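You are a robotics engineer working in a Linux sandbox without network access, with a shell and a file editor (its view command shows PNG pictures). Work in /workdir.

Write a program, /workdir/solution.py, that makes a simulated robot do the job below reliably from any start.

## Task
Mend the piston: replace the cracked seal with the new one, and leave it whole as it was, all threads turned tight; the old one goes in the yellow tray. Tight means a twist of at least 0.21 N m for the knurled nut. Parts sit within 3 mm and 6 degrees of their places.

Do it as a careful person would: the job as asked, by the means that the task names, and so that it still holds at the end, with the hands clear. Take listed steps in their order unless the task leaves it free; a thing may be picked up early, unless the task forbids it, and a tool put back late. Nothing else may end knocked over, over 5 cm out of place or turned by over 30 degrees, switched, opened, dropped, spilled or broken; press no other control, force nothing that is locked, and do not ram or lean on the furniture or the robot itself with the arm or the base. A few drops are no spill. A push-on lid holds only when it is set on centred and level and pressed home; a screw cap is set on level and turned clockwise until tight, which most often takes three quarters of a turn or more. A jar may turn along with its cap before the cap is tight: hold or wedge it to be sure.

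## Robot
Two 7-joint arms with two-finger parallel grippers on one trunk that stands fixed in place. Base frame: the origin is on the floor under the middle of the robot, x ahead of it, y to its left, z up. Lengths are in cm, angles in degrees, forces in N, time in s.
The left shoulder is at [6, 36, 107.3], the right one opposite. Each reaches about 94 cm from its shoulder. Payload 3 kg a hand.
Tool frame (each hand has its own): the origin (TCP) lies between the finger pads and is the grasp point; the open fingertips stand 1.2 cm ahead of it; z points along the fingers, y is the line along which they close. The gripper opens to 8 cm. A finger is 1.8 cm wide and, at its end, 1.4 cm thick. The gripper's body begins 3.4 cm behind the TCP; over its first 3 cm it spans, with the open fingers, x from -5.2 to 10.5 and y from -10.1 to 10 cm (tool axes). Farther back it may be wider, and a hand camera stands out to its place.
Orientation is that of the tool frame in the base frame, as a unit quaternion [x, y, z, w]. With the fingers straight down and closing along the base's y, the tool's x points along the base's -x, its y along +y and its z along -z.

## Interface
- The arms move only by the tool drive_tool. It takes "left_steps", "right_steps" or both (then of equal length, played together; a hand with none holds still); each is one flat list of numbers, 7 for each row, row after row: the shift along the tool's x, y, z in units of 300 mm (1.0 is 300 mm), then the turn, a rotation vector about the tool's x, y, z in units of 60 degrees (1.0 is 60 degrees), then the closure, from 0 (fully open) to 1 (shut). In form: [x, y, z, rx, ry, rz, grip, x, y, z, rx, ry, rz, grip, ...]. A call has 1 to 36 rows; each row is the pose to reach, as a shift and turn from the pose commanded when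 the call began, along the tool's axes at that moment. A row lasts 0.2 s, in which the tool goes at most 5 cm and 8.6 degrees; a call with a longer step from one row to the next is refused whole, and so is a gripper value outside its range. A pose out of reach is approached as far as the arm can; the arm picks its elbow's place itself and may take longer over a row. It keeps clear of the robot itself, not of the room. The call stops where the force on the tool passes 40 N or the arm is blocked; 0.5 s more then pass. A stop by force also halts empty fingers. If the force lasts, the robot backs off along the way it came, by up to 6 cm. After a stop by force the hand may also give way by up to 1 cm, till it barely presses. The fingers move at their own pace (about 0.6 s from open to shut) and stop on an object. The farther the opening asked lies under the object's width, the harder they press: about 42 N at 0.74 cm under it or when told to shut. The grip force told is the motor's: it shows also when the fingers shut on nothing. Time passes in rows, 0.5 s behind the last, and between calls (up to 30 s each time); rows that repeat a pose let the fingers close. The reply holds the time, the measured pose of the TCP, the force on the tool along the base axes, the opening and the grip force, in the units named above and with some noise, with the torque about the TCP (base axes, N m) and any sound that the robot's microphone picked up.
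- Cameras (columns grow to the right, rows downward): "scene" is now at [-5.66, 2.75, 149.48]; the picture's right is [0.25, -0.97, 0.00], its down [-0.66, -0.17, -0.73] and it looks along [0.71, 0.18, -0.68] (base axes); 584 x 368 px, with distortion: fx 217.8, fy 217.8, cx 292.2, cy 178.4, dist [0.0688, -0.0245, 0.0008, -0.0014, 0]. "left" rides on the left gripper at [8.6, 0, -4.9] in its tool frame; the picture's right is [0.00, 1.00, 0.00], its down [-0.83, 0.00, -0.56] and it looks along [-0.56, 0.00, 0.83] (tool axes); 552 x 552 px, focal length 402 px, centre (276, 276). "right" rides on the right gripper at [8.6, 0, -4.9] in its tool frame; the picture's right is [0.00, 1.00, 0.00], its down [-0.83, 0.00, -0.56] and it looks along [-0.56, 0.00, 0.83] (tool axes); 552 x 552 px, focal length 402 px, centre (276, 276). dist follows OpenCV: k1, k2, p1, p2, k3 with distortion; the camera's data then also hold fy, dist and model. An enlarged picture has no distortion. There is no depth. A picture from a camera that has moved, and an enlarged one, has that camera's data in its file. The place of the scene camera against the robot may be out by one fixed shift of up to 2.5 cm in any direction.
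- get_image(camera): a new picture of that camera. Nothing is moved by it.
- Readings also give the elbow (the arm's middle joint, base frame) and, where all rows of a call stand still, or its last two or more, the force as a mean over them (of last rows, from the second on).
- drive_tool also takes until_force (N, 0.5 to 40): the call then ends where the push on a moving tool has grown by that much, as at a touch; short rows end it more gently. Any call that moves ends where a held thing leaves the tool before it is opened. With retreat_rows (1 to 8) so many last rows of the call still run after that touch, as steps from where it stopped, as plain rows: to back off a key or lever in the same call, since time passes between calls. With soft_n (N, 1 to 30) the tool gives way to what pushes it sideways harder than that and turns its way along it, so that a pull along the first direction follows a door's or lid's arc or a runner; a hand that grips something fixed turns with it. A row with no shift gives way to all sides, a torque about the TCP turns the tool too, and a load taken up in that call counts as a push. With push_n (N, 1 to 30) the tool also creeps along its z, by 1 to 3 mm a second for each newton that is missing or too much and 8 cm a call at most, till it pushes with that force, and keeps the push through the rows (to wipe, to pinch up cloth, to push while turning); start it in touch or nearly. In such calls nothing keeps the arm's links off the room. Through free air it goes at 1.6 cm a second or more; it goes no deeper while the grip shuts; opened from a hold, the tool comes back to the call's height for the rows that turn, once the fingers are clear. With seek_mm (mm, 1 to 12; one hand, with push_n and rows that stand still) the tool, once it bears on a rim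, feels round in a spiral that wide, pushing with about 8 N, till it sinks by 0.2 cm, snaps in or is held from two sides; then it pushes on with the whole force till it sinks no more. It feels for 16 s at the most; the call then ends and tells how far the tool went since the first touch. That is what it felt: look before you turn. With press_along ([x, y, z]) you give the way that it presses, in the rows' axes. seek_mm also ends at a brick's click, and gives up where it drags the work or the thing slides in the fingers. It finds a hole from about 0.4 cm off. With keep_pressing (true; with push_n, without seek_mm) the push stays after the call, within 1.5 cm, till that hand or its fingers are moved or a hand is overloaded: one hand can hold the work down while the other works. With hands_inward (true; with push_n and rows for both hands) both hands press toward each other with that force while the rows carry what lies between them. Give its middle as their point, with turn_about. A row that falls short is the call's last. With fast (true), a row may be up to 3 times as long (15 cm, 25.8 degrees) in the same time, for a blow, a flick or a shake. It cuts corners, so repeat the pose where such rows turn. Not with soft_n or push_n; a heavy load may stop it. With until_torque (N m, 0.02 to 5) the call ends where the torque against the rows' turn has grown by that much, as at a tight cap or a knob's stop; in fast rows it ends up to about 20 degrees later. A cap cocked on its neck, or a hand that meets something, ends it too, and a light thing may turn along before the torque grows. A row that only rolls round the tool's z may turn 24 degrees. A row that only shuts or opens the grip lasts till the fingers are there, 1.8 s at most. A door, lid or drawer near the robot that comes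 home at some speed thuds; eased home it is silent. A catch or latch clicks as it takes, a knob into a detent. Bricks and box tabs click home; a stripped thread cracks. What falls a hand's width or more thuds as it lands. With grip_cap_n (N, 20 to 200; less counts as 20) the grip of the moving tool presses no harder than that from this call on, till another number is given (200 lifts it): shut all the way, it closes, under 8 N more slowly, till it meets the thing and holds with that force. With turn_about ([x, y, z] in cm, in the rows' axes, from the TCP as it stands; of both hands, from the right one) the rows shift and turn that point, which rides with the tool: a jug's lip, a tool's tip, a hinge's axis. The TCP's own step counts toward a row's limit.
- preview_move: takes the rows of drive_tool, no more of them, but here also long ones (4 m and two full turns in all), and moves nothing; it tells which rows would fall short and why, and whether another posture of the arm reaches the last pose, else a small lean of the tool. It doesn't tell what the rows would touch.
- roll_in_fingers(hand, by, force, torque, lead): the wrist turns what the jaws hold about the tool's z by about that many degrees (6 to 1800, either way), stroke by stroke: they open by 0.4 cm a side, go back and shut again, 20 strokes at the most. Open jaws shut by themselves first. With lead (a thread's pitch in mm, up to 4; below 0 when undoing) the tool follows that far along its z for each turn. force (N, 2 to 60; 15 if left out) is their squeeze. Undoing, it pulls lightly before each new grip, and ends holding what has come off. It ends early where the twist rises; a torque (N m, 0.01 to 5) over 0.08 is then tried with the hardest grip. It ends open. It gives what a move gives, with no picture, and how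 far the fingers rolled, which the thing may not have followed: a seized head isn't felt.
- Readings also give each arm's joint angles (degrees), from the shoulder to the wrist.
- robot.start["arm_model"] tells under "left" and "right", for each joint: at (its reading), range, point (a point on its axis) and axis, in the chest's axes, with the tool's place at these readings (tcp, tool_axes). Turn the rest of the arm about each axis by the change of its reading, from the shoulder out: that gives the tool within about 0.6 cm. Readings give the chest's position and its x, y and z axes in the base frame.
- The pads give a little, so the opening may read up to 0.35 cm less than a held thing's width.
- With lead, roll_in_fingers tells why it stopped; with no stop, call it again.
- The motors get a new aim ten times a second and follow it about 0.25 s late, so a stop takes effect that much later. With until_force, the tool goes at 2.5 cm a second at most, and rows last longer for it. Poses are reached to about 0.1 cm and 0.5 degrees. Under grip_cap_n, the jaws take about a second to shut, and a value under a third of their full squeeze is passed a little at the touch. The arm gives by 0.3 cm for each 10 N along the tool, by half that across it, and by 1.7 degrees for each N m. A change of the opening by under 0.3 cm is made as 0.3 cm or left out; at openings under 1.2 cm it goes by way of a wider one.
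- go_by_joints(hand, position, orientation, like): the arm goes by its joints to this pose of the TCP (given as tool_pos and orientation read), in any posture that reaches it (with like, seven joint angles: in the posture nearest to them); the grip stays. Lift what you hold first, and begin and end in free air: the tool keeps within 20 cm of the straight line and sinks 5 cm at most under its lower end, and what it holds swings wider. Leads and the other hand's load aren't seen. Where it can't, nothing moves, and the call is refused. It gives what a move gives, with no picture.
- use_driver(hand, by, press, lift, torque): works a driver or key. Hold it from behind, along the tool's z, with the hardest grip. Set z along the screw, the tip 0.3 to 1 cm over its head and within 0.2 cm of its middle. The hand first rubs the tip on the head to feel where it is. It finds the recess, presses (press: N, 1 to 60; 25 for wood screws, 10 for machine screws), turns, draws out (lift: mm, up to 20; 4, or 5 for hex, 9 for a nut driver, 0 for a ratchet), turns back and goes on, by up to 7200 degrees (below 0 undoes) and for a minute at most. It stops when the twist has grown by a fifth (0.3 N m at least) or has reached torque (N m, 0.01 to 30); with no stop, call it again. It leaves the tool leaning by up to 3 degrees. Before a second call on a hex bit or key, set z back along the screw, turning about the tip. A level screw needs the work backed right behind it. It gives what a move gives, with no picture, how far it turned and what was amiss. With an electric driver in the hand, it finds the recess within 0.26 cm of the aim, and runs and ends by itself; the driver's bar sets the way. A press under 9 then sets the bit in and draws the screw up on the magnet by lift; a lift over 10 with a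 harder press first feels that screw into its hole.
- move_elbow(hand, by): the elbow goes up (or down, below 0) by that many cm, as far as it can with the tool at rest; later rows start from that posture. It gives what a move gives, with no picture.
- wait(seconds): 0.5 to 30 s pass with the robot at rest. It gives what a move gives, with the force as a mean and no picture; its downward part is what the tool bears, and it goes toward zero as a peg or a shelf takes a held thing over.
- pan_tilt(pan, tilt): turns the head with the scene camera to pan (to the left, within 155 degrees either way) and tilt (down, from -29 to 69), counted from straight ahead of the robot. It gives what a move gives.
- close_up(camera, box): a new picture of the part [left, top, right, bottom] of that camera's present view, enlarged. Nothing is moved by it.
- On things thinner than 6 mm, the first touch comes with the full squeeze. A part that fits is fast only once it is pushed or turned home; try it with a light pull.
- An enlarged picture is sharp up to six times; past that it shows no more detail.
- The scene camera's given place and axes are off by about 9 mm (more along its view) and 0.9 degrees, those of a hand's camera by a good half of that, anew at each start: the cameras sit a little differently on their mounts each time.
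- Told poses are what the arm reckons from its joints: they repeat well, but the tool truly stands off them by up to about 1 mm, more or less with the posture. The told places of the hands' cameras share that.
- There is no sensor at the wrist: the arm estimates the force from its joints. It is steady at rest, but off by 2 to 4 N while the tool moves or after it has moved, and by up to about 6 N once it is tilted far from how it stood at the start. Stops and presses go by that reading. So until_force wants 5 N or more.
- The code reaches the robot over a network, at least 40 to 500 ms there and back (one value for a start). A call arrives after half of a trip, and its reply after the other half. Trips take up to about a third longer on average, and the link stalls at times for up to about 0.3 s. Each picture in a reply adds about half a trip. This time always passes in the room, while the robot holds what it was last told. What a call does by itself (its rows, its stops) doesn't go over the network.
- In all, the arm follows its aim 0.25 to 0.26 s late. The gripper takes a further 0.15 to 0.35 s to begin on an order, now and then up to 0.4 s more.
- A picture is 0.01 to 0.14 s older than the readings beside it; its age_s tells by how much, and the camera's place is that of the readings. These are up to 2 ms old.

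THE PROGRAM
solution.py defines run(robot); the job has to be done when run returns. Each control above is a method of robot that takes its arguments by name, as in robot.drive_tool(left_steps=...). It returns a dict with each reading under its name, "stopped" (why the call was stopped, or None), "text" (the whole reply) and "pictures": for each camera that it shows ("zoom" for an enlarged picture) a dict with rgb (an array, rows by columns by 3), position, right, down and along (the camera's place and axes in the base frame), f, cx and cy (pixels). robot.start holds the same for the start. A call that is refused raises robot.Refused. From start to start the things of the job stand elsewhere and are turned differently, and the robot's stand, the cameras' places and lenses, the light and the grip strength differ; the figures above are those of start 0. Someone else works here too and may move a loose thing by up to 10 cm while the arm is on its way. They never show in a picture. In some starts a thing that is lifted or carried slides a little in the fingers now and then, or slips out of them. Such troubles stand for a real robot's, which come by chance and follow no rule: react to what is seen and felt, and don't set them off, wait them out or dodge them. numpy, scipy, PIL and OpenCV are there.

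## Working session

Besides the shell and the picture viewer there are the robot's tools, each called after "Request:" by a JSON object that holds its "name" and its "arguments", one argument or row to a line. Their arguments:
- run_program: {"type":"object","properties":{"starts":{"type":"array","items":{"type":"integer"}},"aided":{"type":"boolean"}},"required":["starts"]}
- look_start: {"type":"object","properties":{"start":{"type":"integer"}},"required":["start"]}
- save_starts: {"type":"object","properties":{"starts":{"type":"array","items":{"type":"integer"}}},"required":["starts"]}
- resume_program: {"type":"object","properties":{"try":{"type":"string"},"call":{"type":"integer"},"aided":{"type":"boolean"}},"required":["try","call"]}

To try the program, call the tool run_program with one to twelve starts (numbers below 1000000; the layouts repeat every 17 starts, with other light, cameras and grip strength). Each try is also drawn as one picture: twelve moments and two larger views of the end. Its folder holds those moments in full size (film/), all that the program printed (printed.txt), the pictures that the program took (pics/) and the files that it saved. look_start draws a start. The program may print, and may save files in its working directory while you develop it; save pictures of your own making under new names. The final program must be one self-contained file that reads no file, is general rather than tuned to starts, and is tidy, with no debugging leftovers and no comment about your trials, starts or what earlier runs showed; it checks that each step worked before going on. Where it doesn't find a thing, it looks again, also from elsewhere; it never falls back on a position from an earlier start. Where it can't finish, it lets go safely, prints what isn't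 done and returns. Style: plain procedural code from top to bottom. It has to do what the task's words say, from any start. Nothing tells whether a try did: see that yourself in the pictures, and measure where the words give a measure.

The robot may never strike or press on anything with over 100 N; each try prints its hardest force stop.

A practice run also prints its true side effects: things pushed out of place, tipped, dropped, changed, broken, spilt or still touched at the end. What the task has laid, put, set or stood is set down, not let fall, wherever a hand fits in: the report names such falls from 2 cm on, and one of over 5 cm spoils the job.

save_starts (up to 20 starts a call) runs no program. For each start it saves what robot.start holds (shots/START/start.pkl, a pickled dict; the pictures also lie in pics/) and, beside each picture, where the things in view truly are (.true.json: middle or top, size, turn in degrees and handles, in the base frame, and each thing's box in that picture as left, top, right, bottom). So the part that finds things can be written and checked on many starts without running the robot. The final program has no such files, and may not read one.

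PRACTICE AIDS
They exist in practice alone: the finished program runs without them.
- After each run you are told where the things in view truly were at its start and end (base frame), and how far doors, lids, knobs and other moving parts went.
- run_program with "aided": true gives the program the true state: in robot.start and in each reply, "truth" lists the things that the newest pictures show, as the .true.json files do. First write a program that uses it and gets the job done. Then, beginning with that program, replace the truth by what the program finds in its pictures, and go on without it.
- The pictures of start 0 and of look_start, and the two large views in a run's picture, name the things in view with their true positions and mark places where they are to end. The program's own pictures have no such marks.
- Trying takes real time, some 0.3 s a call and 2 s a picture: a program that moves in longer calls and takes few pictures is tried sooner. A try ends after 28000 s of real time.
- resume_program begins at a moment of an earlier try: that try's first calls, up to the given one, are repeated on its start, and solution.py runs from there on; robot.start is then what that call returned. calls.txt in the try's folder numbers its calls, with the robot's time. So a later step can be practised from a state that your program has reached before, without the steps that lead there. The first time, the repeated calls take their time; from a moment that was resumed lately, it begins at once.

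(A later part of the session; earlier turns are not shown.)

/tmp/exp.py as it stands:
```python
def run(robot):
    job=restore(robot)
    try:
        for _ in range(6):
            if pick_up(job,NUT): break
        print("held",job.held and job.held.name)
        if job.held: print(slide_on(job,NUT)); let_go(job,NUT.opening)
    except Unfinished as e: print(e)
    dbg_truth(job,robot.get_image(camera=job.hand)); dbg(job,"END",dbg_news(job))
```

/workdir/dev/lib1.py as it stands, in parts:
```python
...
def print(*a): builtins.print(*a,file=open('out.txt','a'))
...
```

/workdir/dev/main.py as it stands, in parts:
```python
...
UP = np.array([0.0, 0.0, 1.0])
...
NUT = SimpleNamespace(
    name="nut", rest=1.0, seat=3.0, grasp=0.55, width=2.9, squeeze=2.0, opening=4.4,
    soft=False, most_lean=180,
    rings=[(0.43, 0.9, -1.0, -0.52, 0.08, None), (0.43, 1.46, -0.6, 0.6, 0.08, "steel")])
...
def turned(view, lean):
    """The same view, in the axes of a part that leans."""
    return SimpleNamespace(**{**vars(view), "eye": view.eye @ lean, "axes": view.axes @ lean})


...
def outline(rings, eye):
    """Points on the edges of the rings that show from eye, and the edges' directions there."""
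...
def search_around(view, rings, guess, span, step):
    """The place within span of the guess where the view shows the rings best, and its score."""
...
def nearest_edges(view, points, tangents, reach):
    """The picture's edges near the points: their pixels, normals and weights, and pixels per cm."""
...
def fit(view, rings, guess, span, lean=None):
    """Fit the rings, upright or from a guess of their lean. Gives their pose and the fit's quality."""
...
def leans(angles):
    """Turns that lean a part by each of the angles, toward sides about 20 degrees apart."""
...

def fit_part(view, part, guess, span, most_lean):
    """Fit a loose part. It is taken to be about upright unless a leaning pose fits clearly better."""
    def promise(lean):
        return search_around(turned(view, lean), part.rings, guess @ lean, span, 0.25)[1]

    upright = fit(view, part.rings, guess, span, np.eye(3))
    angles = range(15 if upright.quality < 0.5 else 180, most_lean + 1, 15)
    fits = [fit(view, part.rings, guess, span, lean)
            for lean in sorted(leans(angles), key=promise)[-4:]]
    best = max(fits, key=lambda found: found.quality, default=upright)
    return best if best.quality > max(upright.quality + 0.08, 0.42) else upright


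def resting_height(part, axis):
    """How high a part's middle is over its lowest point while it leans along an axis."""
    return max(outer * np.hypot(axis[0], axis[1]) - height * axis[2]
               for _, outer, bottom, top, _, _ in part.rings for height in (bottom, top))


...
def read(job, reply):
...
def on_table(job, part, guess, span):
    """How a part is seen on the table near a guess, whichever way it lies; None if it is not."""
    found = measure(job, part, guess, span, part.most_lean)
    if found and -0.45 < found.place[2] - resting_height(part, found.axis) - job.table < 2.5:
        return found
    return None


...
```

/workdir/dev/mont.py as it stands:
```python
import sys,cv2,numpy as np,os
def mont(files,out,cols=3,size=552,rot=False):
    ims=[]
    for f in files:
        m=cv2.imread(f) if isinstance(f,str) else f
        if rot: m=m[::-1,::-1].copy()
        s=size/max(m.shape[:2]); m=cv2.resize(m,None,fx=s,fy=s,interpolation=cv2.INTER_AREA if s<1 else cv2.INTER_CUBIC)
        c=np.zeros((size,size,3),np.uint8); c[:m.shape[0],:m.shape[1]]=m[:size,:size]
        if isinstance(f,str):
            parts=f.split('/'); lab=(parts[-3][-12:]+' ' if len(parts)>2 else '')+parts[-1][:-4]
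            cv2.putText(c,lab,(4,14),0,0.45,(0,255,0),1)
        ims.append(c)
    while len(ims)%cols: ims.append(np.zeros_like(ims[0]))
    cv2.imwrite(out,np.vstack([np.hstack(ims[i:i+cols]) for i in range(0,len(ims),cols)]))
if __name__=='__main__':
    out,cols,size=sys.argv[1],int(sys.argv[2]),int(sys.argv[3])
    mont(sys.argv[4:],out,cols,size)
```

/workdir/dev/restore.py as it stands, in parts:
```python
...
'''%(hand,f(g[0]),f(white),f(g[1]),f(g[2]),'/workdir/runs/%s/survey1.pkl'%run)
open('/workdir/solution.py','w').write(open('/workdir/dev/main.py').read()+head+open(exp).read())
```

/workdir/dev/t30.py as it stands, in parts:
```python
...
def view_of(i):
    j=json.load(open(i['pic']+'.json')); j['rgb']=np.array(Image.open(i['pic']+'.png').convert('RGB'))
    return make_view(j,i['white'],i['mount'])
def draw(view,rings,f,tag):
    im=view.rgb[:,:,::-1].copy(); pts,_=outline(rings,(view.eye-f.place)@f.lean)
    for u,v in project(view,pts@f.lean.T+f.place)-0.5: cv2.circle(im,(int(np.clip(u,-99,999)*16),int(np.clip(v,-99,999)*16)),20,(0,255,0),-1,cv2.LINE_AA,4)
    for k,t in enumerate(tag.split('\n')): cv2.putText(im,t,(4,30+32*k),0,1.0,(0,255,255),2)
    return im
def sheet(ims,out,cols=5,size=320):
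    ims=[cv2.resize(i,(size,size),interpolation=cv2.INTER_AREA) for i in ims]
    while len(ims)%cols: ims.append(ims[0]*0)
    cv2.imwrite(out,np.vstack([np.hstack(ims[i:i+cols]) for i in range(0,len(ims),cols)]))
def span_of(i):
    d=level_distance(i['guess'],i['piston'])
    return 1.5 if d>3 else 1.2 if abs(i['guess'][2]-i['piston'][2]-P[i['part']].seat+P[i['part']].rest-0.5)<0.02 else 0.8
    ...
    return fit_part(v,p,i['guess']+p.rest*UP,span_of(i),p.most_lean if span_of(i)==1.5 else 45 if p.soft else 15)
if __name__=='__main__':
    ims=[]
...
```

```bash
cd /workdir && cat > /tmp/t.py <<'EOF'
import sys; sys.path.insert(0,'dev')
from t30 import *
import glob
i=dict([x for x in items if x['run']=='022_start117'][0])
ims=[]
for pic,g,span in (('169',[73.06,15.39,74.98],2.0),('171',[72.56,15.14,74.98],2.0),('198',[72.56,15.89,74.98],2.0),('217',[73.06,15.39,74.98],2.0),('220',[73.1,15.32,74.74],1.0)):
    i['pic']='runs/026_start117/pics/%s_zoom'%pic; v=view_of(i); g=np.array(g)
    for lean in (np.eye(3),leans([180])[0]):
        f=fit(v,NUT.rings,g,span,lean); print(pic,f.place,'%.1f %.2f'%(f.degrees,f.quality), 'promise %.3f'%search_around(turned(v, lean), NUT.rings, g @ lean, span, 0.25)[1])
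        ims.append(draw(v,NUT.rings,f,'%.2f'%f.quality))
    L=leans(range(15,181,15)); pr=[search_around(turned(v, l), NUT.rings, g @ l, span, 0.25)[1] for l in L]
    for k in np.argsort(pr)[::-1][:8]: print('    ',round(np.degrees(np.arccos(L[k][2,2]))),'%.3f'%pr[k],end='')
    print()
sheet(ims[1::2]+ims[::2],'/tmp/m.png',5,380)
EOF
python /tmp/t.py
```

```text
169 [73.14 15.39 74.5 ] 2.2 0.43 promise 0.616
169 [73.13 15.35 74.51] 179.0 0.51 promise 0.605
     30 0.770     15 0.721     30 0.679     165 0.679     15 0.674     15 0.673     15 0.665     150 0.665
171 [73.34 15.5  74.13] 0.5 0.36 promise 0.558
171 [73.4  15.55 74.04] 176.2 0.55 promise 0.506
     30 0.713     15 0.649     15 0.630     15 0.604     45 0.595     30 0.591     150 0.570     30 0.566
198 [73.18 15.57 74.41] 8.3 0.41 promise 0.713
198 [73.09 15.34 74.67] 179.2 0.52 promise 0.603
     30 0.767     45 0.742     15 0.740     15 0.736     15 0.701     30 0.700     15 0.690     30 0.646
217 [73.1  15.32 74.74] 2.7 0.42 promise 0.745
217 [73.08 15.35 74.66] 179.1 0.52 promise 0.637
     30 0.822     45 0.758     15 0.755     15 0.735     15 0.718     15 0.711     30 0.699     45 0.673
220 [73.07 15.37 74.9 ] 1.7 0.40 promise 0.217
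220 [73.07 15.32 74.54] 179.4 0.58 promise 0.262
     135 0.409     90 0.402     105 0.391     105 0.358     75 0.357     105 0.349     90 0.341     150 0.328
```

View /tmp/m.png

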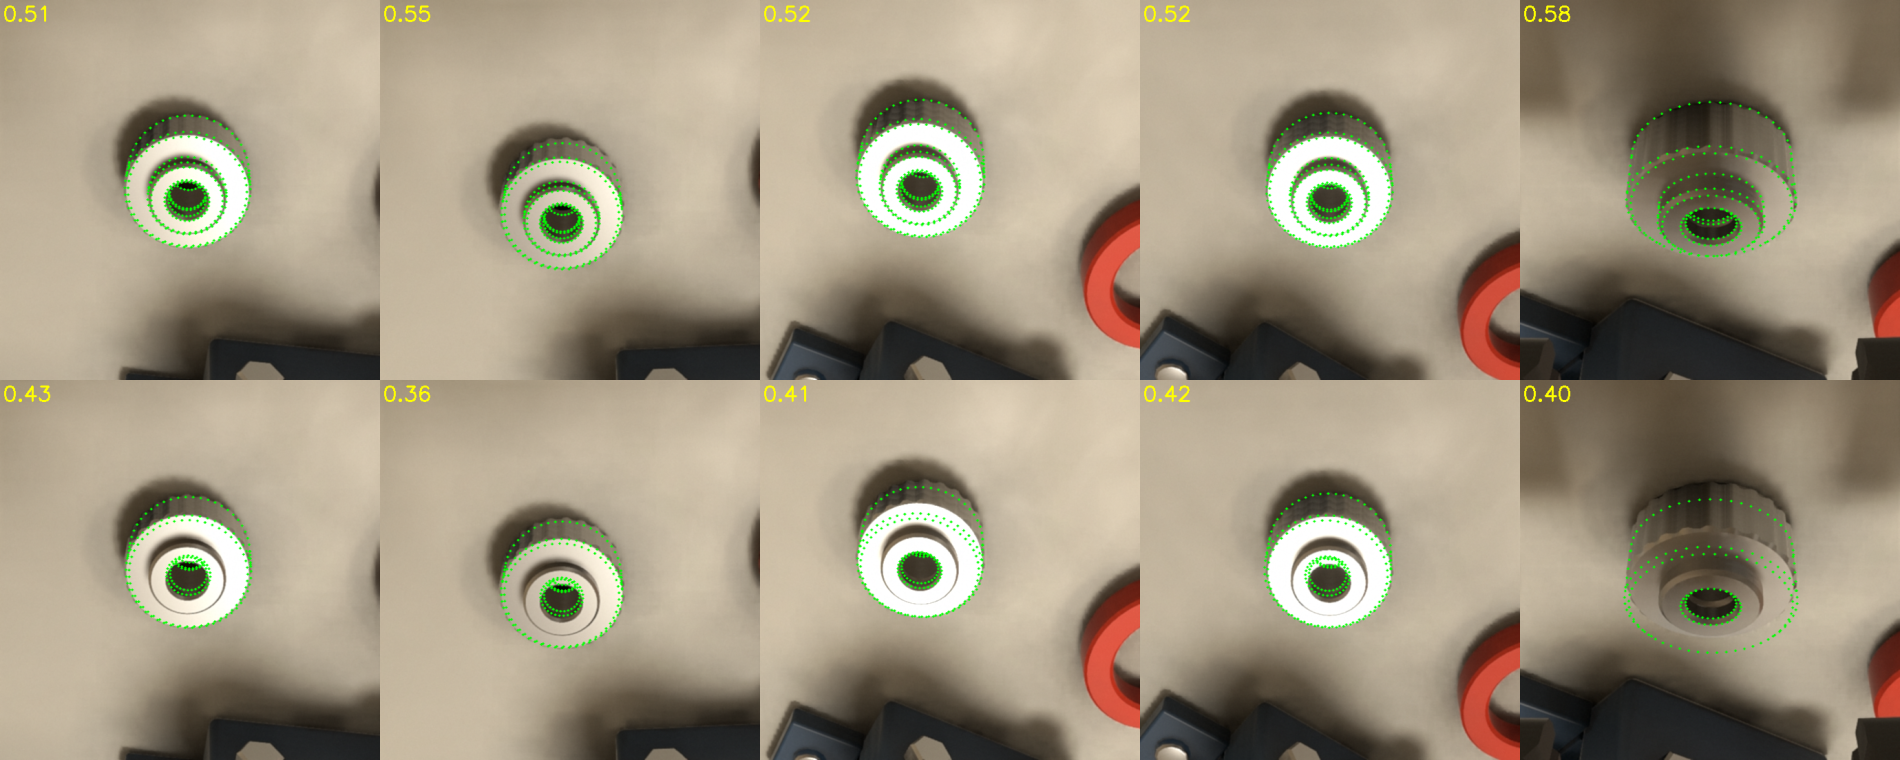

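```bash
cd /workdir && cat > /tmp/t2.py <<'EOF'
import sys; sys.path.insert(0,'dev')
from t30 import *
from multiprocessing import Pool
cv2.setNumThreads(1)
def one(i):
    v=view_of(i); g=i['guess']+NUT.rest*UP
    a=fit(v,NUT.rings,g,1.5,np.eye(3)); b=fit(v,NUT.rings,g,1.5,leans([180])[0])
    return i['run'],i['n'],a.quality,a.degrees,b.quality,b.degrees,np.linalg.norm(v.eye-a.place)
if __name__=='__main__':
    its=[i for i in items if i['part']=='nut' and span_of(i)==1.5]
    with Pool(2) as p: R=p.map(one,its,4)
    R.sort(key=lambda r:r[2]-r[4])
    print(len(R))
    for r in R[:25]: print(r[0],r[1],'up %.2f %.0f  inv %.2f %.0f  dist %.1f'%r[2:])
    print(np.percentile([r[2] for r in R],[5,10,25,50,75]))
EOF
python /tmp/t2.py
```

```text
86
022_start117 11 up 0.19 5  inv 0.24 173  dist 17.8
015_start35 24 up 0.09 2  inv 0.09 177  dist 13.0
022_start127 11 up 0.44 1  inv 0.41 179  dist 19.4
022_start124 11 up 0.44 1  inv 0.39 179  dist 20.0
019_start105 11 up 0.43 0  inv 0.38 179  dist 19.7
019_start115 11 up 0.42 1  inv 0.36 179  dist 19.6
015_start71 11 up 0.42 1  inv 0.36 179  dist 18.7
019_start113 11 up 0.40 1  inv 0.33 173  dist 20.1
015_start20 11 up 0.47 0  inv 0.40 179  dist 19.8
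019_start109 29 up 0.45 1  inv 0.37 179  dist 19.5
019_start109 11 up 0.43 1  inv 0.35 179  dist 19.6
015_start20 23 up 0.45 0  inv 0.36 178  dist 19.9
019_start105 25 up 0.43 1  inv 0.34 179  dist 19.7
015_start35 25 up 0.46 0  inv 0.36 179  dist 19.2
015_start53 11 up 0.45 1  inv 0.35 179  dist 20.9
019_start107 23 up 0.48 0  inv 0.38 178  dist 20.4
022_start120 13 up 0.46 1  inv 0.36 179  dist 19.8
015_start35 23 up 0.46 0  inv 0.35 178  dist 19.3
015_start35 11 up 0.46 0  inv 0.34 179  dist 19.4
019_start110 11 up 0.47 1  inv 0.34 178  dist 20.8
015_start53 27 up 0.48 0  inv 0.32 172  dist 20.5
019_start106 11 up 0.50 1  inv 0.33 179  dist 19.3
015_start89 11 up 0.52 1  inv 0.34 179  dist 20.8
015_start34 23 up 0.51 0  inv 0.34 172  dist 19.9
015_start89 23 up 0.49 0  inv 0.31 176  dist 20.6
[0.42 0.44 0.49 0.56 0.64]
```

```bash
cd /workdir && python - <<'EOF'
s=open('dev/main.py').read()
old=s[s.index("    upright = fit(view, part.rings, guess, span, np.eye(3))\n"):s.index("def resting_height")]
new='''    upright = fit(view, part.rings, guess, span, np.eye(3))
    groups = [(15, 30, 45, 60, 75), (90,), (180,)] if upright.quality < 0.5 else [(180,)]
    fits = []
    for angles in groups:
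        promising = sorted(leans([angle for angle in angles if angle <= most_lean]), key=promise)
        fits += [fit(view, part.rings, guess, span, lean) for lean in promising[-3:]]
    best = max(fits, key=lambda found: found.quality, default=upright)
    return best if best.quality > max(upright.quality + 0.07, 0.42) else upright


'''
s=s.replace(old,new)
s=s.replace("if found and -0.45 < found.place[2] - resting_height(part, found.axis) - job.table < 2.5:","if found and -0.45 * span < found.place[2] - resting_height(part, found.axis) - job.table < 2.5:")
open('dev/main.py','w').write(s)
EOF
python dev/t31.py | cut -c1-170
```

```text
151.53446435928345
nut [  0   1   1  10   1   3   0   1   5  15  26  48  50 149 248  24]
crown disc [ 1  1 19 10  2  5 10  2  9  4  3  5 20 53 60 25]
old seal [ 0  0  0  0  0  0  1  0  0  2 18 18  1  0  0  0]
new seal [ 8  0  0  0  0  0  0  0  0  3 32 68 25  1  0  0]
015_start14 19 crown disc 1.5 old q 0.42 new 0.42 deg 1 dv [-0.01 -0.01  0.  ] z 74.81
015_start20 11 nut 1.5 old q 0.63 new 0.47 deg 0 dv [-0.03  0.13 -0.35] z 74.92
015_start20 23 nut 1.5 old q 0.63 new 0.45 deg 0 dv [ 0.04  0.02 -0.16] z 74.90
015_start35 11 nut 1.5 old q 0.60 new 0.46 deg 0 dv [ 0.14 -0.   -0.34] z 74.92
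015_start35 23 nut 1.5 old q 0.57 new 0.53 deg 25 dv [ 0.54 -0.04 -0.7 ] z 74.55
015_start35 25 nut 1.5 old q 0.59 new 0.46 deg 0 dv [ 0.14  0.05 -0.28] z 74.91
015_start53 11 nut 1.5 old q 0.42 new 0.45 deg 1 dv [0.   0.01 0.  ] z 74.83
015_start71 11 nut 1.5 old q 0.56 new 0.50 deg 26 dv [-0.13  0.55 -0.75] z 74.52
019_start105 11 nut 1.5 old q 0.57 new 0.43 deg 0 dv [-0.02  0.14 -0.39] z 74.89
019_start105 19 crown disc 1.5 old q 0.44 new 0.43 deg 1 dv [-0.   -0.01  0.  ] z 74.82
019_start105 25 nut 1.5 old q 0.56 new 0.43 deg 1 dv [ 0.15  0.06 -0.42] z 74.87
019_start107 19 crown disc 1.5 old q 0.44 new 0.44 deg 0 dv [-0. -0.  0.] z 74.81
019_start107 23 nut 1.5 old q 0.64 new 0.48 deg 0 dv [ 0.06  0.03 -0.2 ] z 74.84
019_start109 11 nut 1.5 old q 0.42 new 0.43 deg 1 dv [ 0.02  0.02 -0.01] z 74.87
019_start109 29 nut 1.5 old q 0.60 new 0.45 deg 1 dv [ 0.06  0.1  -0.27] z 74.88
019_start110 11 nut 1.5 old q 0.45 new 0.47 deg 1 dv [-0.    0.05 -0.03] z 74.84
019_start112 13 crown disc 1.5 old q 0.42 new 0.41 deg 1 dv [-0.   -0.01  0.  ] z 74.73
019_start113 11 nut 1.5 old q 0.48 new 0.40 deg 1 dv [-0.04  0.12 -0.29] z 74.94
019_start115 11 nut 1.5 old q 0.59 new 0.49 deg 25 dv [ 0.34  0.39 -0.62] z 74.48
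019_start116 11 nut 1.5 old q 0.55 new 0.58 deg 1 dv [-0.05 -0.12  0.17] z 75.16
022_start117 24 crown disc 1.5 old q 0.30 new 0.30 deg 1 dv [-0.1  -0.02  0.2 ] z 71.86
022_start117 26 crown disc 1.5 old q 0.30 new 0.28 deg 3 dv [-0.02 -0.   -0.02] z 71.88
022_start117 27 crown disc 1.5 old q 0.28 new 0.29 deg 3 dv [-0.   -0.01 -0.04] z 71.37
022_start118 16 old seal 1.2 old q 0.29 new 0.47 deg 22 dv [-0.2  -0.04  0.2 ] z 82.85
022_start118 17 old seal 1.2 old q 0.31 new 0.32 deg 1 dv [0.24 0.04 0.73] z 82.78
022_start120 13 nut 1.5 old q 0.58 new 0.46 deg 1 dv [ 0.11  0.03 -0.28] z 74.74
022_start121 24 crown disc 1.5 old q 0.32 new 0.31 deg 3 dv [ 0.06  0.2  -0.4 ] z 71.97
022_start121 25 crown disc 1.5 old q 0.31 new 0.34 deg 1 dv [-0.23 -0.05  0.45] z 72.09
022_start121 26 crown disc 1.5 old q 0.27 new 0.30 deg 2 dv [-0.01  0.01 -0.03] z 72.07
022_start121 27 crown disc 1.5 old q 0.35 new 0.32 deg 1 dv [-0.02 -0.03  0.04] z 71.94
022_start121 28 crown disc 1.5 old q 0.37 new 0.40 deg 2 dv [0.1  0.11 0.11] z 73.66
022_start121 29 crown disc 1.5 old q 0.32 new 0.33 deg 4 dv [-0.03 -0.01  0.01] z 72.07
022_start121 30 crown disc 1.5 old q 0.32 new 0.31 deg 3 dv [-0.11 -0.14  0.36] z 72.27
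022_start124 11 nut 1.5 old q 0.61 new 0.52 deg 26 dv [ 0.46  0.21 -0.62] z 74.44
022_start124 25 crown disc 1.5 old q 0.31 new 0.33 deg 4 dv [-0.2  -0.06  0.34] z 72.25
022_start124 26 crown disc 1.5 old q 0.38 new 0.35 deg 3 dv [-0.08 -0.01  0.09] z 72.10
022_start124 27 crown disc 1.5 old q 0.36 new 0.45 deg 1 dv [-0.66 -0.55  1.54] z 73.86
022_start124 28 crown disc 1.5 old q 0.36 new 0.33 deg 3 dv [ 0.11  0.04 -0.27] z 71.50
022_start124 29 crown disc 1.5 old q 0.42 new 0.43 deg 1 dv [-0.04 -0.03  0.05] z 73.65
022_start124 30 crown disc 1.5 old q 0.36 new 0.36 deg 1 dv [-0.02 -0.02  0.03] z 72.11
022_start124 31 crown disc 1.5 old q 0.35 new 0.45 deg 1 dv [-0.88 -0.27  1.55] z 73.82
022_start124 32 crown disc 1.5 old q 0.37 new 0.34 deg 2 dv [-0.07 -0.08  0.11] z 72.13
022_start124 33 crown disc 1.5 old q 0.35 new 0.46 deg 1 dv [-0.68 -0.12  1.34] z 73.85
022_start124 34 crown disc 1.5 old q 0.36 new 0.33 deg 1 dv [-0.06 -0.03  0.09] z 72.16
022_start125 22 new seal 0.8 old q 0.40 new 0.47 deg 0 dv [-0.01  0.   -0.01] z 84.09
022_start127 11 nut 1.5 old q 0.59 new 0.44 deg 1 dv [ 0.02  0.12 -0.27] z 74.93
022_start127 13 crown disc 1.5 old q 0.41 new 0.40 deg 1 dv [-0.01 -0.01  0.  ] z 74.85
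```

```bash
cd /workdir && python dev/restore.py 022_start117 /tmp/exp.py && python -c "import ast;ast.parse(open('solution.py').read())"
```

```text
(no output)
```

Request:
{"name": "resume_program", "arguments": {
  "try": "022_start117",
  "call": 119,
  "aided": true
}}

```text
start 117: the program ran to its end; ended at 303 s after 66 calls; force stops 0; side effects: none; picture: runs/027_start117/film.png
truly, at the start (base frame, cm): new seal middle [67.9, 20.1, 74.5], turned 132.0 degrees; brass crown disc middle [75.3, 23.7, 83.1], turned -45.0 degrees; knurled nut middle [75.3, 23.7, 84.4], turned -45.0 degrees; cracked seal middle [75.3, 23.7, 82.1], turned -45.0 degrees; tray top [84.0, 6.3, 74.4], turned -59.0 degrees; brass pommel middle [50.1, 31.7, 74.9], turned -45.0 degrees; walnut tamper grip middle [53.0, 37.5, 75.8], turned -45.0 degrees; blue levelling collar middle [59.3, 42.3, 74.5], turned -45.0 degrees; tamping disc middle [65.2, 48.6, 77.7], turned -45.0 degrees; red towel middle [37.5, 63.4, 76.2], its own corners [[34.0, 59.0, 74.3], [45.9, 56.8, 75.3], [45.7, 62.0, 74.3], [27.9, 70.1, 74.3]], 22% lying open
truly, at the end (base frame, cm): new seal middle [67.9, 20.1, 74.5], turned 132.0 degrees; brass crown disc middle [75.3, 23.7, 83.1], turned -45.0 degrees; knurled nut middle [75.3, 23.7, 84.4], turned 130.0 degrees; cracked seal middle [75.3, 23.7, 82.1], turned -45.0 degrees; tray top [84.0, 6.3, 74.4], turned -59.0 degrees; yellow tray middle [84.0, 6.3, 75.1], turned -59.0 degrees; blue levelling collar middle [59.3, 42.3, 74.5], turned -45.0 degrees; walnut tamper grip middle [53.0, 37.5, 75.8], turned -45.0 degrees; leaflet middle [100.0, 39.2, 87.3], turned -34.0 degrees; brass pommel middle [50.1, 31.7, 74.9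], turned -45.0 degrees; tamping disc middle [65.2, 48.6, 77.7], turned -45.0 degrees; door middle [47.5, -54.6, 99.9], turned to 0.0 degrees (shut 0.0, open 100.0)
truly, parts that move: door turns from 0 (shut) to 100 (open) degrees: 0 at the start, 0 to 0 on the way, 0 at the end
held nut
True
```

```bash
cd /workdir && cat runs/027_start117/out.txt | cut -c1-260 | head -60; python dev/mont.py /tmp/m.png 5 380 runs/027_start117/fit*.jpg
```

```text
 193.1 squared -28.4 [12.2, 33.8, -2.6, 87.2, 1.6, 59.0, -1.1] [-0.02  0.01 -0.04]
 193.1 survey [75.31 23.64 81.58] 2059 410 {'new': ([67.9, 20.1, 74.5], 132.0, 0), 'bra': ([75.3, 23.7, 83.1], -45.0, 0), 'knu': ([73.1, 15.3, 74.8], 119.0, 180), 'cra': ([75.3, 23.7, 82.1], -45.0, 0), 'tra': ([84.0, 6.3, 74.4], -59.0, None)}
 193.1 find nut [73.06 15.39 74.98] 0.512 
 193.1 plan nut [73.06 15.39 74.98] [0. 0. 1.] room 1.108 (93, 9)
 203.7   fit 1 nut [73.09 15.37 74.59] off [ 0.03 -0.02 -0.39] lean 178.969 q 0.518 
 214.2   fit 2 nut [73.09 15.33 74.53] off [ 0.01 -0.04 -0.06] lean 179.496 q 0.578 
 214.2 plan nut [73.09 15.33 74.53] [ 0.01 -0.01 -1.  ] room 0.89 (93, 16)
 231.4 gripped nut [73.12 15.32 75.71] 2.81 39.8 
 233.6 spot 60 (np.float64(1.77), array([67.81, 29.64, 73.98]), 104, np.float64(1.71))
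 242.1 free True tilt -44.0 for -163.673
 252.4     @ [67.8  30.67 76.07] F [-2.4, -0.2, -1.5] Tz 0.24 w 2.81 40.2 ['stopped in row 8 (left hand): the force on the tool changed by as much as was asked'] {'knu': ([67.9, 29.8, 75.7], 150.0, 120)}
 252.4 set down nut [67.8  30.67 76.07] -0.072 
 257.6   fit 3 nut [67.42 28.49 74.6 ] off [-0.39 -1.15 -0.38] lean 2.04 q 0.423 {'knu': ([67.4, 28.4, 74.8], 130.0, 180)}
 257.6 plan nut [67.42 28.49 74.6 ] [0. 0. 1.] room 0.462 (-47, 0)
 270.2   fit 4 nut [67.51 28.27 74.59] off [ 0.08 -0.23 -0.01] lean 178.946 q 0.442 
 280.7   fit 5 nut [67.43 28.41 74.66] off [-0.08  0.14  0.07] lean 0.294 q 0.431 
 291.5 gripped nut [67.47 28.39 75.24] 2.87 35.3 {'knu': ([67.5, 28.4, 74.8], 130.0, 180)}
 295.9   fit 6 nut [75.3  23.61 87.38] off [ 0.06 -0.04 -0.16] lean 0.679 q 0.485 {'knu': ([75.3, 23.7, 87.7], 130.0, 180)}
 300.9 slid nut [75.25 23.71 85.77] -0.346 {'knu': ([75.3, 23.7, 85.3], 130.0, 180)}
 303.1 END {'knu': ([75.3, 23.7, 84.4], 130.0, 180)}
```

View /tmp/m.png

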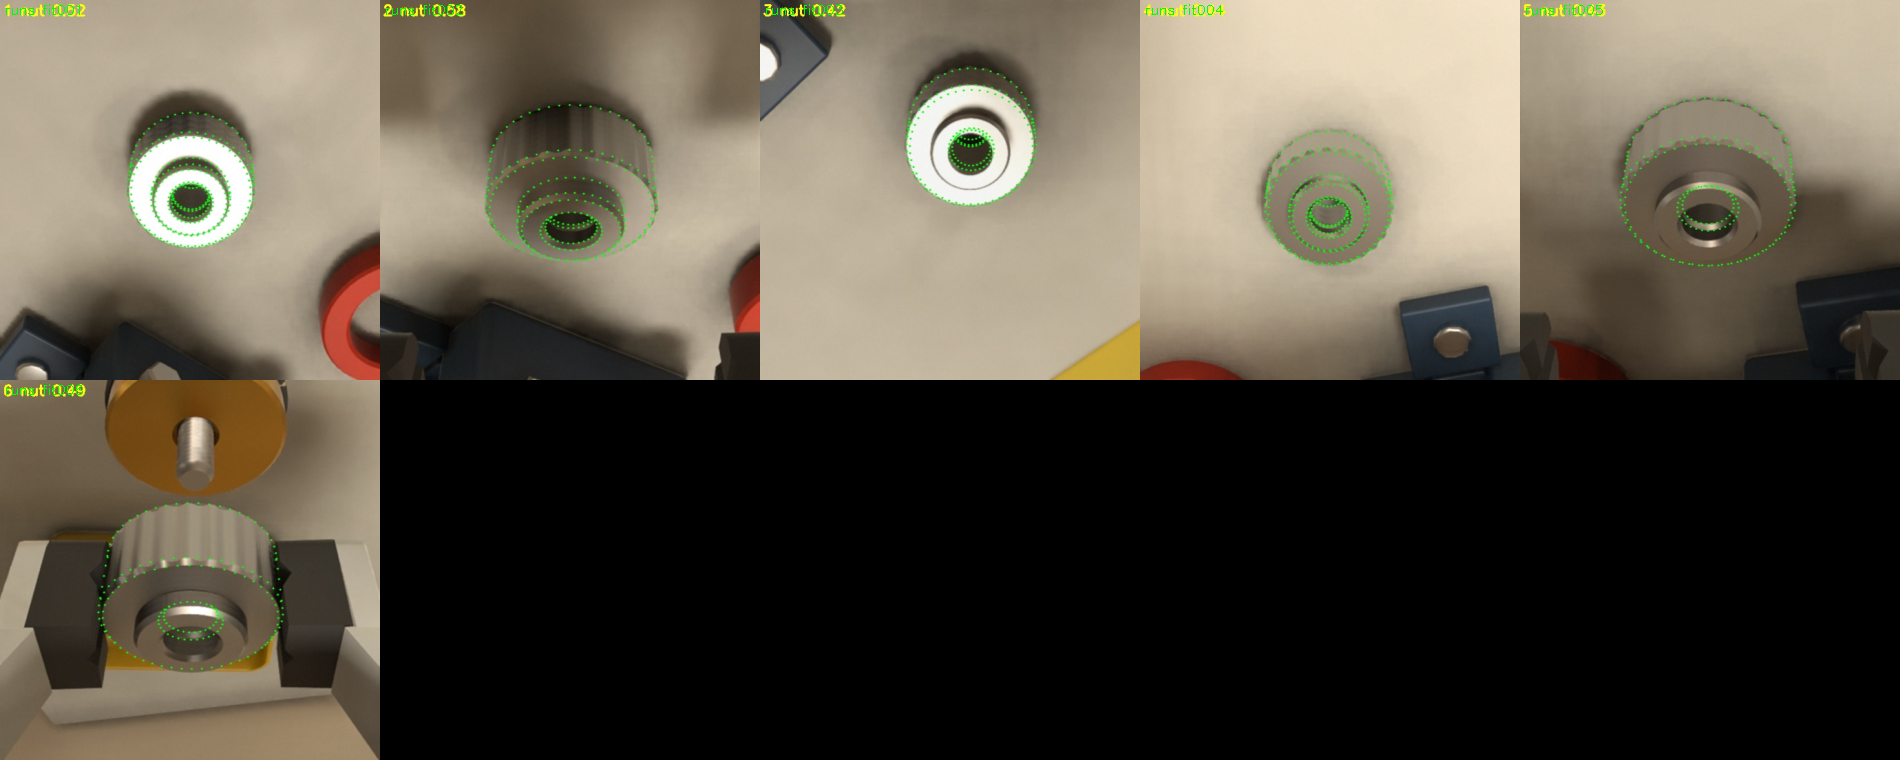

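```bash
cd /workdir && ls runs/027_start117/pics/*zoom.png; cat > /tmp/t3.py <<'EOF'
import sys,glob; sys.path.insert(0,'dev')
from t30 import *
from multiprocessing import Pool
cv2.setNumThreads(1)
def collar(v,f,reach=0.1):
    rings=[(0,0.9,0.6,1.0,0.08,None)]
    pts,tan=outline(rings,(v.eye-f.place)@f.lean)
    return nearest_edges(v,pts@f.lean.T+f.place,tan@f.lean.T,reach)[2].mean()
def one(i):
    v=view_of(i); g=i['g']
    a=fit(v,NUT.rings,g,1.5,np.eye(3)); b=fit(v,NUT.rings,g,1.5,leans([180])[0])
    b2=SimpleNamespace(place=b.place,lean=b.lean@leans([180])[0])
    return i['pic'],a.quality,b.quality,collar(v,a),collar(v,b2,0.04),np.linalg.norm(v.eye-a.place),draw(v,NUT.rings,a,'%.2f %.2f'%(a.quality,b.quality))
if __name__=='__main__':
    its=[dict(i,g=i['guess']+NUT.rest*UP) for i in items if i['part']=='nut' and span_of(i)==1.5]
    i=dict([x for x in items if x['run']=='022_start117'][0])
    inv=[dict(i,pic='runs/026_start117/pics/%s_zoom'%p,g=np.array([73.1,15.3,74.7])) for p in ('169','171','198','217','220')]
    z=sorted(glob.glob('runs/027_start117/pics/*zoom.png'))
    inv+=[dict(i,pic=p[:-4],g=np.array(g)) for p,g in zip(z,[[73.1,15.3,74.7]]*2+[[67.4,28.4,74.7]]*3+[[75.3,23.6,87.4]])]
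    with Pool(2) as p: R=p.map(one,its,4); S=p.map(one,inv)
    R.sort(key=lambda r:-r[4])
    for r in R[:14]+S: print(r[0],'up %.2f inv %.2f collar %.2f %.2f dist %.1f'%r[1:6])
    sheet([r[6] for r in R[:10]],'/tmp/m.png',5,380)
EOF
python /tmp/t3.py
```

```text
runs/027_start117/pics/169_zoom.png
runs/027_start117/pics/173_zoom.png
runs/027_start117/pics/195_zoom.png
runs/027_start117/pics/200_zoom.png
runs/027_start117/pics/203_zoom.png
runs/027_start117/pics/214_zoom.png
runs/022_start117/pics/146_zoom up 0.19 inv 0.24 collar 0.51 0.43 dist 17.8
runs/015_start16/pics/347_zoom up 0.69 inv 0.38 collar 0.38 0.24 dist 11.1
runs/019_start106/pics/243_zoom up 0.63 inv 0.35 collar 0.33 0.21 dist 11.8
runs/019_start114/pics/245_zoom up 0.71 inv 0.40 collar 0.36 0.21 dist 11.8
runs/019_start107/pics/239_zoom up 0.71 inv 0.40 collar 0.31 0.20 dist 12.4
runs/019_start109/pics/314_zoom up 0.71 inv 0.39 collar 0.33 0.20 dist 11.7
runs/015_start20/pics/242_zoom up 0.73 inv 0.39 collar 0.37 0.20 dist 11.9
runs/019_start110/pics/308_zoom up 0.64 inv 0.36 collar 0.29 0.19 dist 12.8
runs/022_start125/pics/321_zoom up 0.70 inv 0.38 collar 0.33 0.19 dist 11.0
runs/015_start12/pics/246_zoom up 0.70 inv 0.41 collar 0.36 0.19 dist 12.4
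runs/015_start34/pics/242_zoom up 0.63 inv 0.37 collar 0.23 0.18 dist 12.3
runs/022_start123/pics/302_zoom up 0.57 inv 0.29 collar 0.22 0.18 dist 12.0
runs/019_start115/pics/239_zoom up 0.71 inv 0.40 collar 0.32 0.17 dist 11.8
runs/019_start112/pics/239_zoom up 0.69 inv 0.39 collar 0.32 0.17 dist 12.5
runs/026_start117/pics/169_zoom up 0.46 inv 0.50 collar 0.86 0.83 dist 20.5
runs/026_start117/pics/171_zoom up 0.41 inv 0.49 collar 0.82 0.76 dist 21.1
runs/026_start117/pics/198_zoom up 0.43 inv 0.52 collar 0.82 0.81 dist 19.2
runs/026_start117/pics/217_zoom up 0.41 inv 0.52 collar 0.82 0.81 dist 19.6
runs/026_start117/pics/220_zoom up 0.39 inv 0.59 collar 0.44 0.60 dist 12.3
runs/027_start117/pics/169_zoom up 0.42 inv 0.52 collar 0.83 0.82 dist 19.6
runs/027_start117/pics/173_zoom up 0.37 inv 0.58 collar 0.43 0.61 dist 12.1
runs/027_start117/pics/195_zoom up 0.43 inv 0.49 collar 0.85 0.82 dist 20.3
runs/027_start117/pics/200_zoom up 0.36 inv 0.44 collar 0.59 0.51 dist 20.3
runs/027_start117/pics/203_zoom up 0.43 inv 0.48 collar 0.59 0.56 dist 12.6
runs/027_start117/pics/214_zoom up 0.48 inv 0.56 collar 0.75 0.72 dist 10.4
```

View /tmp/m.png

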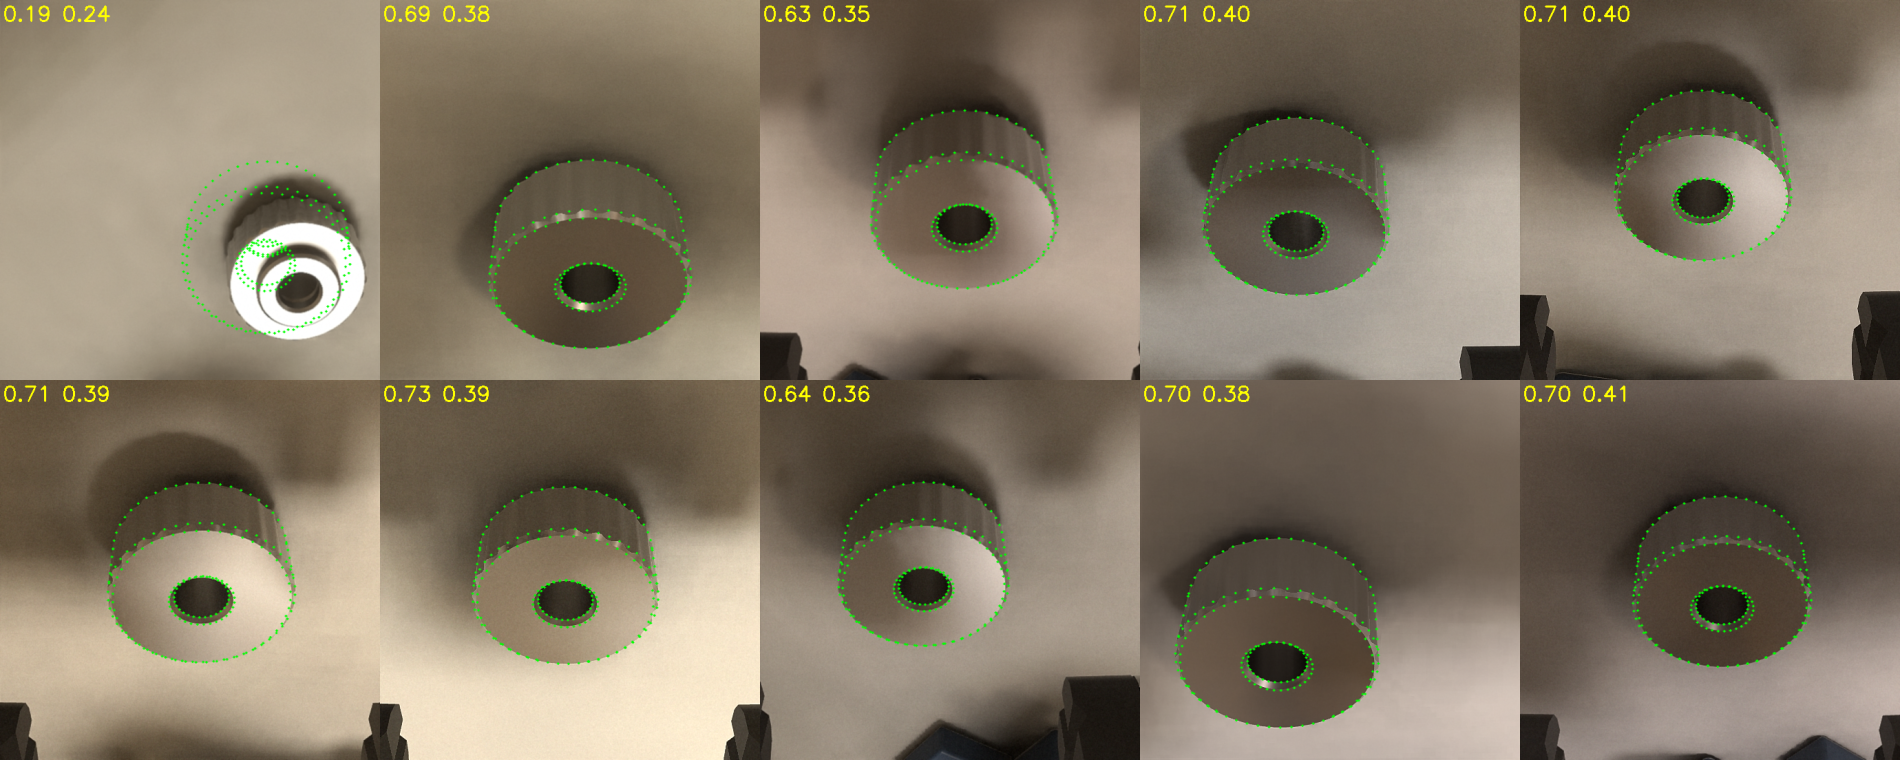

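```bash
cd /workdir && python - <<'EOF'
s=open('dev/main.py').read()
old=s[s.index("def fit_part("):s.index("def resting_height")]
new='''def fit_part(view, part, guess, span, most_lean):
    """Fit a loose part. It is taken to lie about flat unless a leaning pose fits clearly better."""
    def promise(lean):
        return search_around(turned(view, lean), part.rings, guess @ lean, span, 0.25)[1]

    flat = fit(view, part.rings, guess, span, np.eye(3))
    if most_lean == 180:
        overturned = fit(view, part.rings, guess, span, leans([180])[0])
        flat = overturned if overturned.quality > max(flat.quality - 0.1, 0.42) else flat
    fits = []
    for angles in ((15, 30, 45, 60, 75), (90,)) if flat.quality < 0.5 else ():
        promising = sorted(leans([angle for angle in angles if angle <= most_lean]), key=promise)
        fits += [fit(view, part.rings, guess, span, lean) for lean in promising[-3:]]
    best = max(fits, key=lambda found: found.quality, default=flat)
    return best if best.quality > max(flat.quality + 0.08, 0.42) else flat


'''
s=s.replace(old,new)
open('dev/main.py','w').write(s)
EOF
python dev/restore.py 022_start117 /tmp/exp.py
```

```text
(no output)
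```

Request:
{"name": "resume_program", "arguments": {
  "try": "022_start117",
  "call": 119,
  "aided": true
}}

```text
start 117: the program ran to its end; ended at 708 s after 263 calls; force stops 0; side effects: none; picture: runs/028_start117/film.png
truly, at the start (base frame, cm): new seal middle [67.9, 20.1, 74.5], turned 132.0 degrees; brass crown disc middle [75.3, 23.7, 83.1], turned -45.0 degrees; knurled nut middle [75.3, 23.7, 84.4], turned -45.0 degrees; cracked seal middle [75.3, 23.7, 82.1], turned -45.0 degrees; tray top [84.0, 6.3, 74.4], turned -59.0 degrees; brass pommel middle [50.1, 31.7, 74.9], turned -45.0 degrees; walnut tamper grip middle [53.0, 37.5, 75.8], turned -45.0 degrees; blue levelling collar middle [59.3, 42.3, 74.5], turned -45.0 degrees; tamping disc middle [65.2, 48.6, 77.7], turned -45.0 degrees; red towel middle [37.5, 63.4, 76.2], its own corners [[34.0, 59.0, 74.3], [45.9, 56.8, 75.3], [45.7, 62.0, 74.3], [27.9, 70.1, 74.3]], 22% lying open
truly, at the end (base frame, cm): new seal middle [67.9, 20.1, 74.5], turned 132.0 degrees; brass crown disc middle [75.3, 23.7, 83.1], turned -45.0 degrees; knurled nut middle [61.3, 24.8, 75.4], turned -26.0 degrees; cracked seal middle [75.3, 23.7, 82.1], turned -45.0 degrees; tray top [84.0, 6.3, 74.4], turned -59.0 degrees; brass pommel middle [50.1, 31.7, 74.9], turned -45.0 degrees; walnut tamper grip middle [53.0, 37.5, 75.8], turned -45.0 degrees; blue levelling collar middle [59.3, 42.3, 74.5], turned -45.0 degrees; tamping disc middle [65.2, 48.6, 77.7], turned -45.0 degrees; yellow tray middle [84.0, 6.3, 75.1], turned -59.0 degrees; door middle [47.5, -54.6, 99.9], turned to 0.0 degrees (shut 0.0, open 100.0); leaflet middle [100.0, 39.2, 87.3], turned -34.0 degrees
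truly, parts that move: door turns from 0 (shut) to 100 (open) degrees: 0 at the start, 0 to 0 on the way, 0 at the end
the nut was not found within reach
```

```bash
cd /workdir && cat runs/028_start117/out.txt | cut -c1-260 | head -60; python dev/mont.py /tmp/m.png 5 380 runs/028_start117/fit*.jpg
```

```text
 193.1 squared -28.0 [12.0, 33.6, -2.4, 87.5, 1.6, 58.8, -1.0] [-0.03  0.1   0.02]
 193.1 survey [75.31 23.64 81.58] 2063 394 {'new': ([67.9, 20.1, 74.5], 132.0, 0), 'bra': ([75.3, 23.7, 83.1], -45.0, 0), 'knu': ([73.1, 15.3, 74.8], 119.0, 180), 'cra': ([75.3, 23.7, 82.1], -45.0, 0), 'tra': ([84.0, 6.3, 74.4], -59.0, None)}
 193.1 find nut [73.06 15.39 74.98] 0.512 
 193.1 plan nut [73.06 15.39 74.98] [0. 0. 1.] room 1.108 (93, 9)
 204.3   fit 1 nut [73.09 15.37 74.63] off [ 0.03 -0.02 -0.35] lean 179.085 q 0.517 
 211.2   fit 2 nut [73.08 15.33 74.53] off [-0.01 -0.04 -0.1 ] lean 179.588 q 0.565 
 211.2 plan nut [73.08 15.33 74.53] [ 0.   -0.01 -1.  ] room 0.896 (93, 16)
 227.9 gripped nut [73.08 15.3  75.62] 2.81 40.0 
 230.1 spot 60 (np.float64(1.77), array([67.81, 29.64, 73.98]), 104, np.float64(1.71))
 238.8 free True tilt -44.0 for -163.656
 249.4     @ [67.78 30.6  76.07] F [-2.1, -0.5, 0.0] Tz 0.21 w 2.81 39.4 ['stopped in row 9 (left hand): the force on the tool changed by as much as was asked'] {'knu': ([67.8, 29.8, 75.7], 149.0, 120)}
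 249.4 set down nut [67.78 30.6  76.07] -0.045 
 254.6   fit 3 nut [68.02 29.29 74.6 ] off [ 0.21 -0.35 -0.38] lean 178.955 q 0.497 {'knu': ([68.0, 29.2, 74.8], 130.0, 180)}
 254.6 plan nut [68.02 29.29 74.6 ] [0. 0. 1.] room 2.122 (-26, 9)
 266.9   fit 4 nut [67.81 29.39 75.66] off [-0.21  0.1   1.06] lean 3.435 q 0.293 
 285.8 survey [75.31 23.64 81.58] 2050 400 
 285.8 find nut [68.06 29.14 74.98] 0.508 
 285.8 plan nut [68.06 29.14 74.98] [0. 0. 1.] room 2.073 (-16, 9)
 293.3   fit 5 nut [68.16 29.09 74.56] off [ 0.1  -0.05 -0.42] lean 179.24 q 0.428 
 303.7   fit 6 nut [68.08 29.15 74.58] off [-0.08  0.06  0.02] lean 179.807 q 0.586 
 303.7 plan nut [68.08 29.15 74.58] [ 0. -0. -1.] room 2.426 (4, 32)
 322.4 gripped nut [68.06 29.15 75.83] 2.84 33.8 
 324.6 spot 56 (np.float64(1.58), array([61.81, 23.64, 73.98]), -102, np.float64(2.1))
 338.6 free True tilt -44.0 for -148.468
 349.1     @ [61.39 22.54 75.79] F [1.3, 1.8, 2.9] Tz 0.25 w 2.84 34.3 ['stopped in row 8 (left hand): the force on the tool changed by as much as was asked'] {'knu': ([61.8, 23.5, 75.6], -8.0, 104)}
 349.1 set down nut [61.39 22.54 75.79] -0.081 
 354.2   fit 7 nut [62.02 23.2  75.55] off [ 0.21 -0.44  0.57] lean 89.614 q 0.552 {'knu': ([61.9, 23.1, 75.4], -23.0, 90)}
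 354.2 plan nut [62.02 23.2  75.55] [0. 0. 1.] room 4.426 (-3, 0)
 365.3   fit 8 nut [61.31 23.37 75.58] off [-0.71  0.17  0.04] lean 1.292 q 0.237 
 383.0 survey [75.31 23.64 81.58] 2151 426 
 383.0 find nut [52.56 35.89 74.98] 0.402 
 383.0 plan nut [52.56 35.89 74.98] [0. 0. 1.] room -0.603 (-70, 0)
 383.0 changes [[85.81, 24.39, 74.98], [61.56, 22.64, 74.98]]
 383.0 plan nut [85.81 24.39 74.98] [0. 0. 1.] room 0.869 (-168, -12)
 397.1   fit 9 nut [87.06 24.71 76.18] off [1.25 0.32 1.2 ] lean 1.497 q 0.07 
 397.1 plan nut [61.56 22.64 74.98] [0. 0. 1.] room 1.533 (37, 0)
 411.3   fit 10 nut [61.99 23.24 75.64] off [0.43 0.6  0.66] lean 89.955 q 0.497 
 420.9   fit 11 nut [62.03 23.25 75.41] off [ 0.04  0.   -0.24] lean 89.317 q 0.493 
 420.9 plan nut [62.03 23.25 75.41] [-0.4  -0.92  0.01] room 1.312 (-103, -44)
 444.5 gripped nut [62.02 23.24 75.77] 2.94 36.0 {'knu': ([62.0, 23.1, 75.4], -23.0, 90)}
 446.7 spot 64 (np.float64(2.71), array([70.81, 32.64, 73.98]), -93, np.float64(2.07))
 455.1 free True tilt 32.0 for 45.19
 465.6     @ [70.92 33.   75.49] F [-2.6, -2.2, 0.2] Tz 0.23 w 2.94 35.8 ['stopped in row 7 (left hand): the force on the tool changed by as much as was asked'] {'knu': ([70.8, 32.6, 75.6], 23.0, 166)}
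 466.9     @ [70.92 33.01 75.48] F [-2.3, -2.0, 0.2] Tz 0.2 w 2.94 36.1 ['stopped in row 4 (left hand): the force on the tool changed by as much as was asked'] 
 466.9 set down nut [70.92 33.01 75.48] 0.15 
 472.1   fit 12 nut [70.92 32.64 74.96] off [ 0.11 -0.   -0.02] lean 0.294 q 0.32 {'knu': ([70.9, 32.6, 74.8], 23.0, 180)}
 493.7 survey [75.31 23.64 81.58] 2085 382 
 493.7 find nut [71.06 32.39 74.98] 0.477 
 493.7 plan nut [71.06 32.39 74.98] [0. 0. 1.] room 2.136 (-33, 9)
 502.8   fit 13 nut [70.85 32.61 75.02] off [-0.21  0.22  0.04] lean 0.715 q 0.315 
 502.8 changes [[70.56, 32.14, 74.98], [85.81, 24.39, 74.98]]
 502.8 plan nut [70.56 32.14 74.98] [0. 0. 1.] room 0.551 (-23, 0)
 508.7   fit 14 nut [70.98 32.48 74.6 ] off [ 0.42  0.34 -0.38] lean 178.516 q 0.422 
 518.8   fit 15 nut [70.96 32.48 74.5 ] off [-0.02 -0.01 -0.09] lean 179.53 q 0.505 
 518.8 plan nut [70.96 32.48 74.5 ] [ 0.   -0.01 -1.  ] room 1.983 (-83, 32)
 540.9 gripped nut [70.97 32.47 75.81] 2.87 33.1 {'knu': ([71.0, 32.5, 74.8], 22.0, 180)}
 543.1 spot 54 (np.float64(1.42), array([61.81, 25.14, 73.98]), -111, np.float64(1.82))
 554.4 free True tilt -44.0 for -148.166
 565.3     @ [61.27 23.99 75.66] F [-1.0, -0.2, 1.2] Tz 0.32 w 2.81 39.0 ['stopped in row 9 (left hand): the force on the tool changed by as much as was asked'] {'knu': ([61.8, 24.9, 75.6], -26.0, 103)}
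 565.3 set down nut [61.27 23.99 75.66] -0.187 
```

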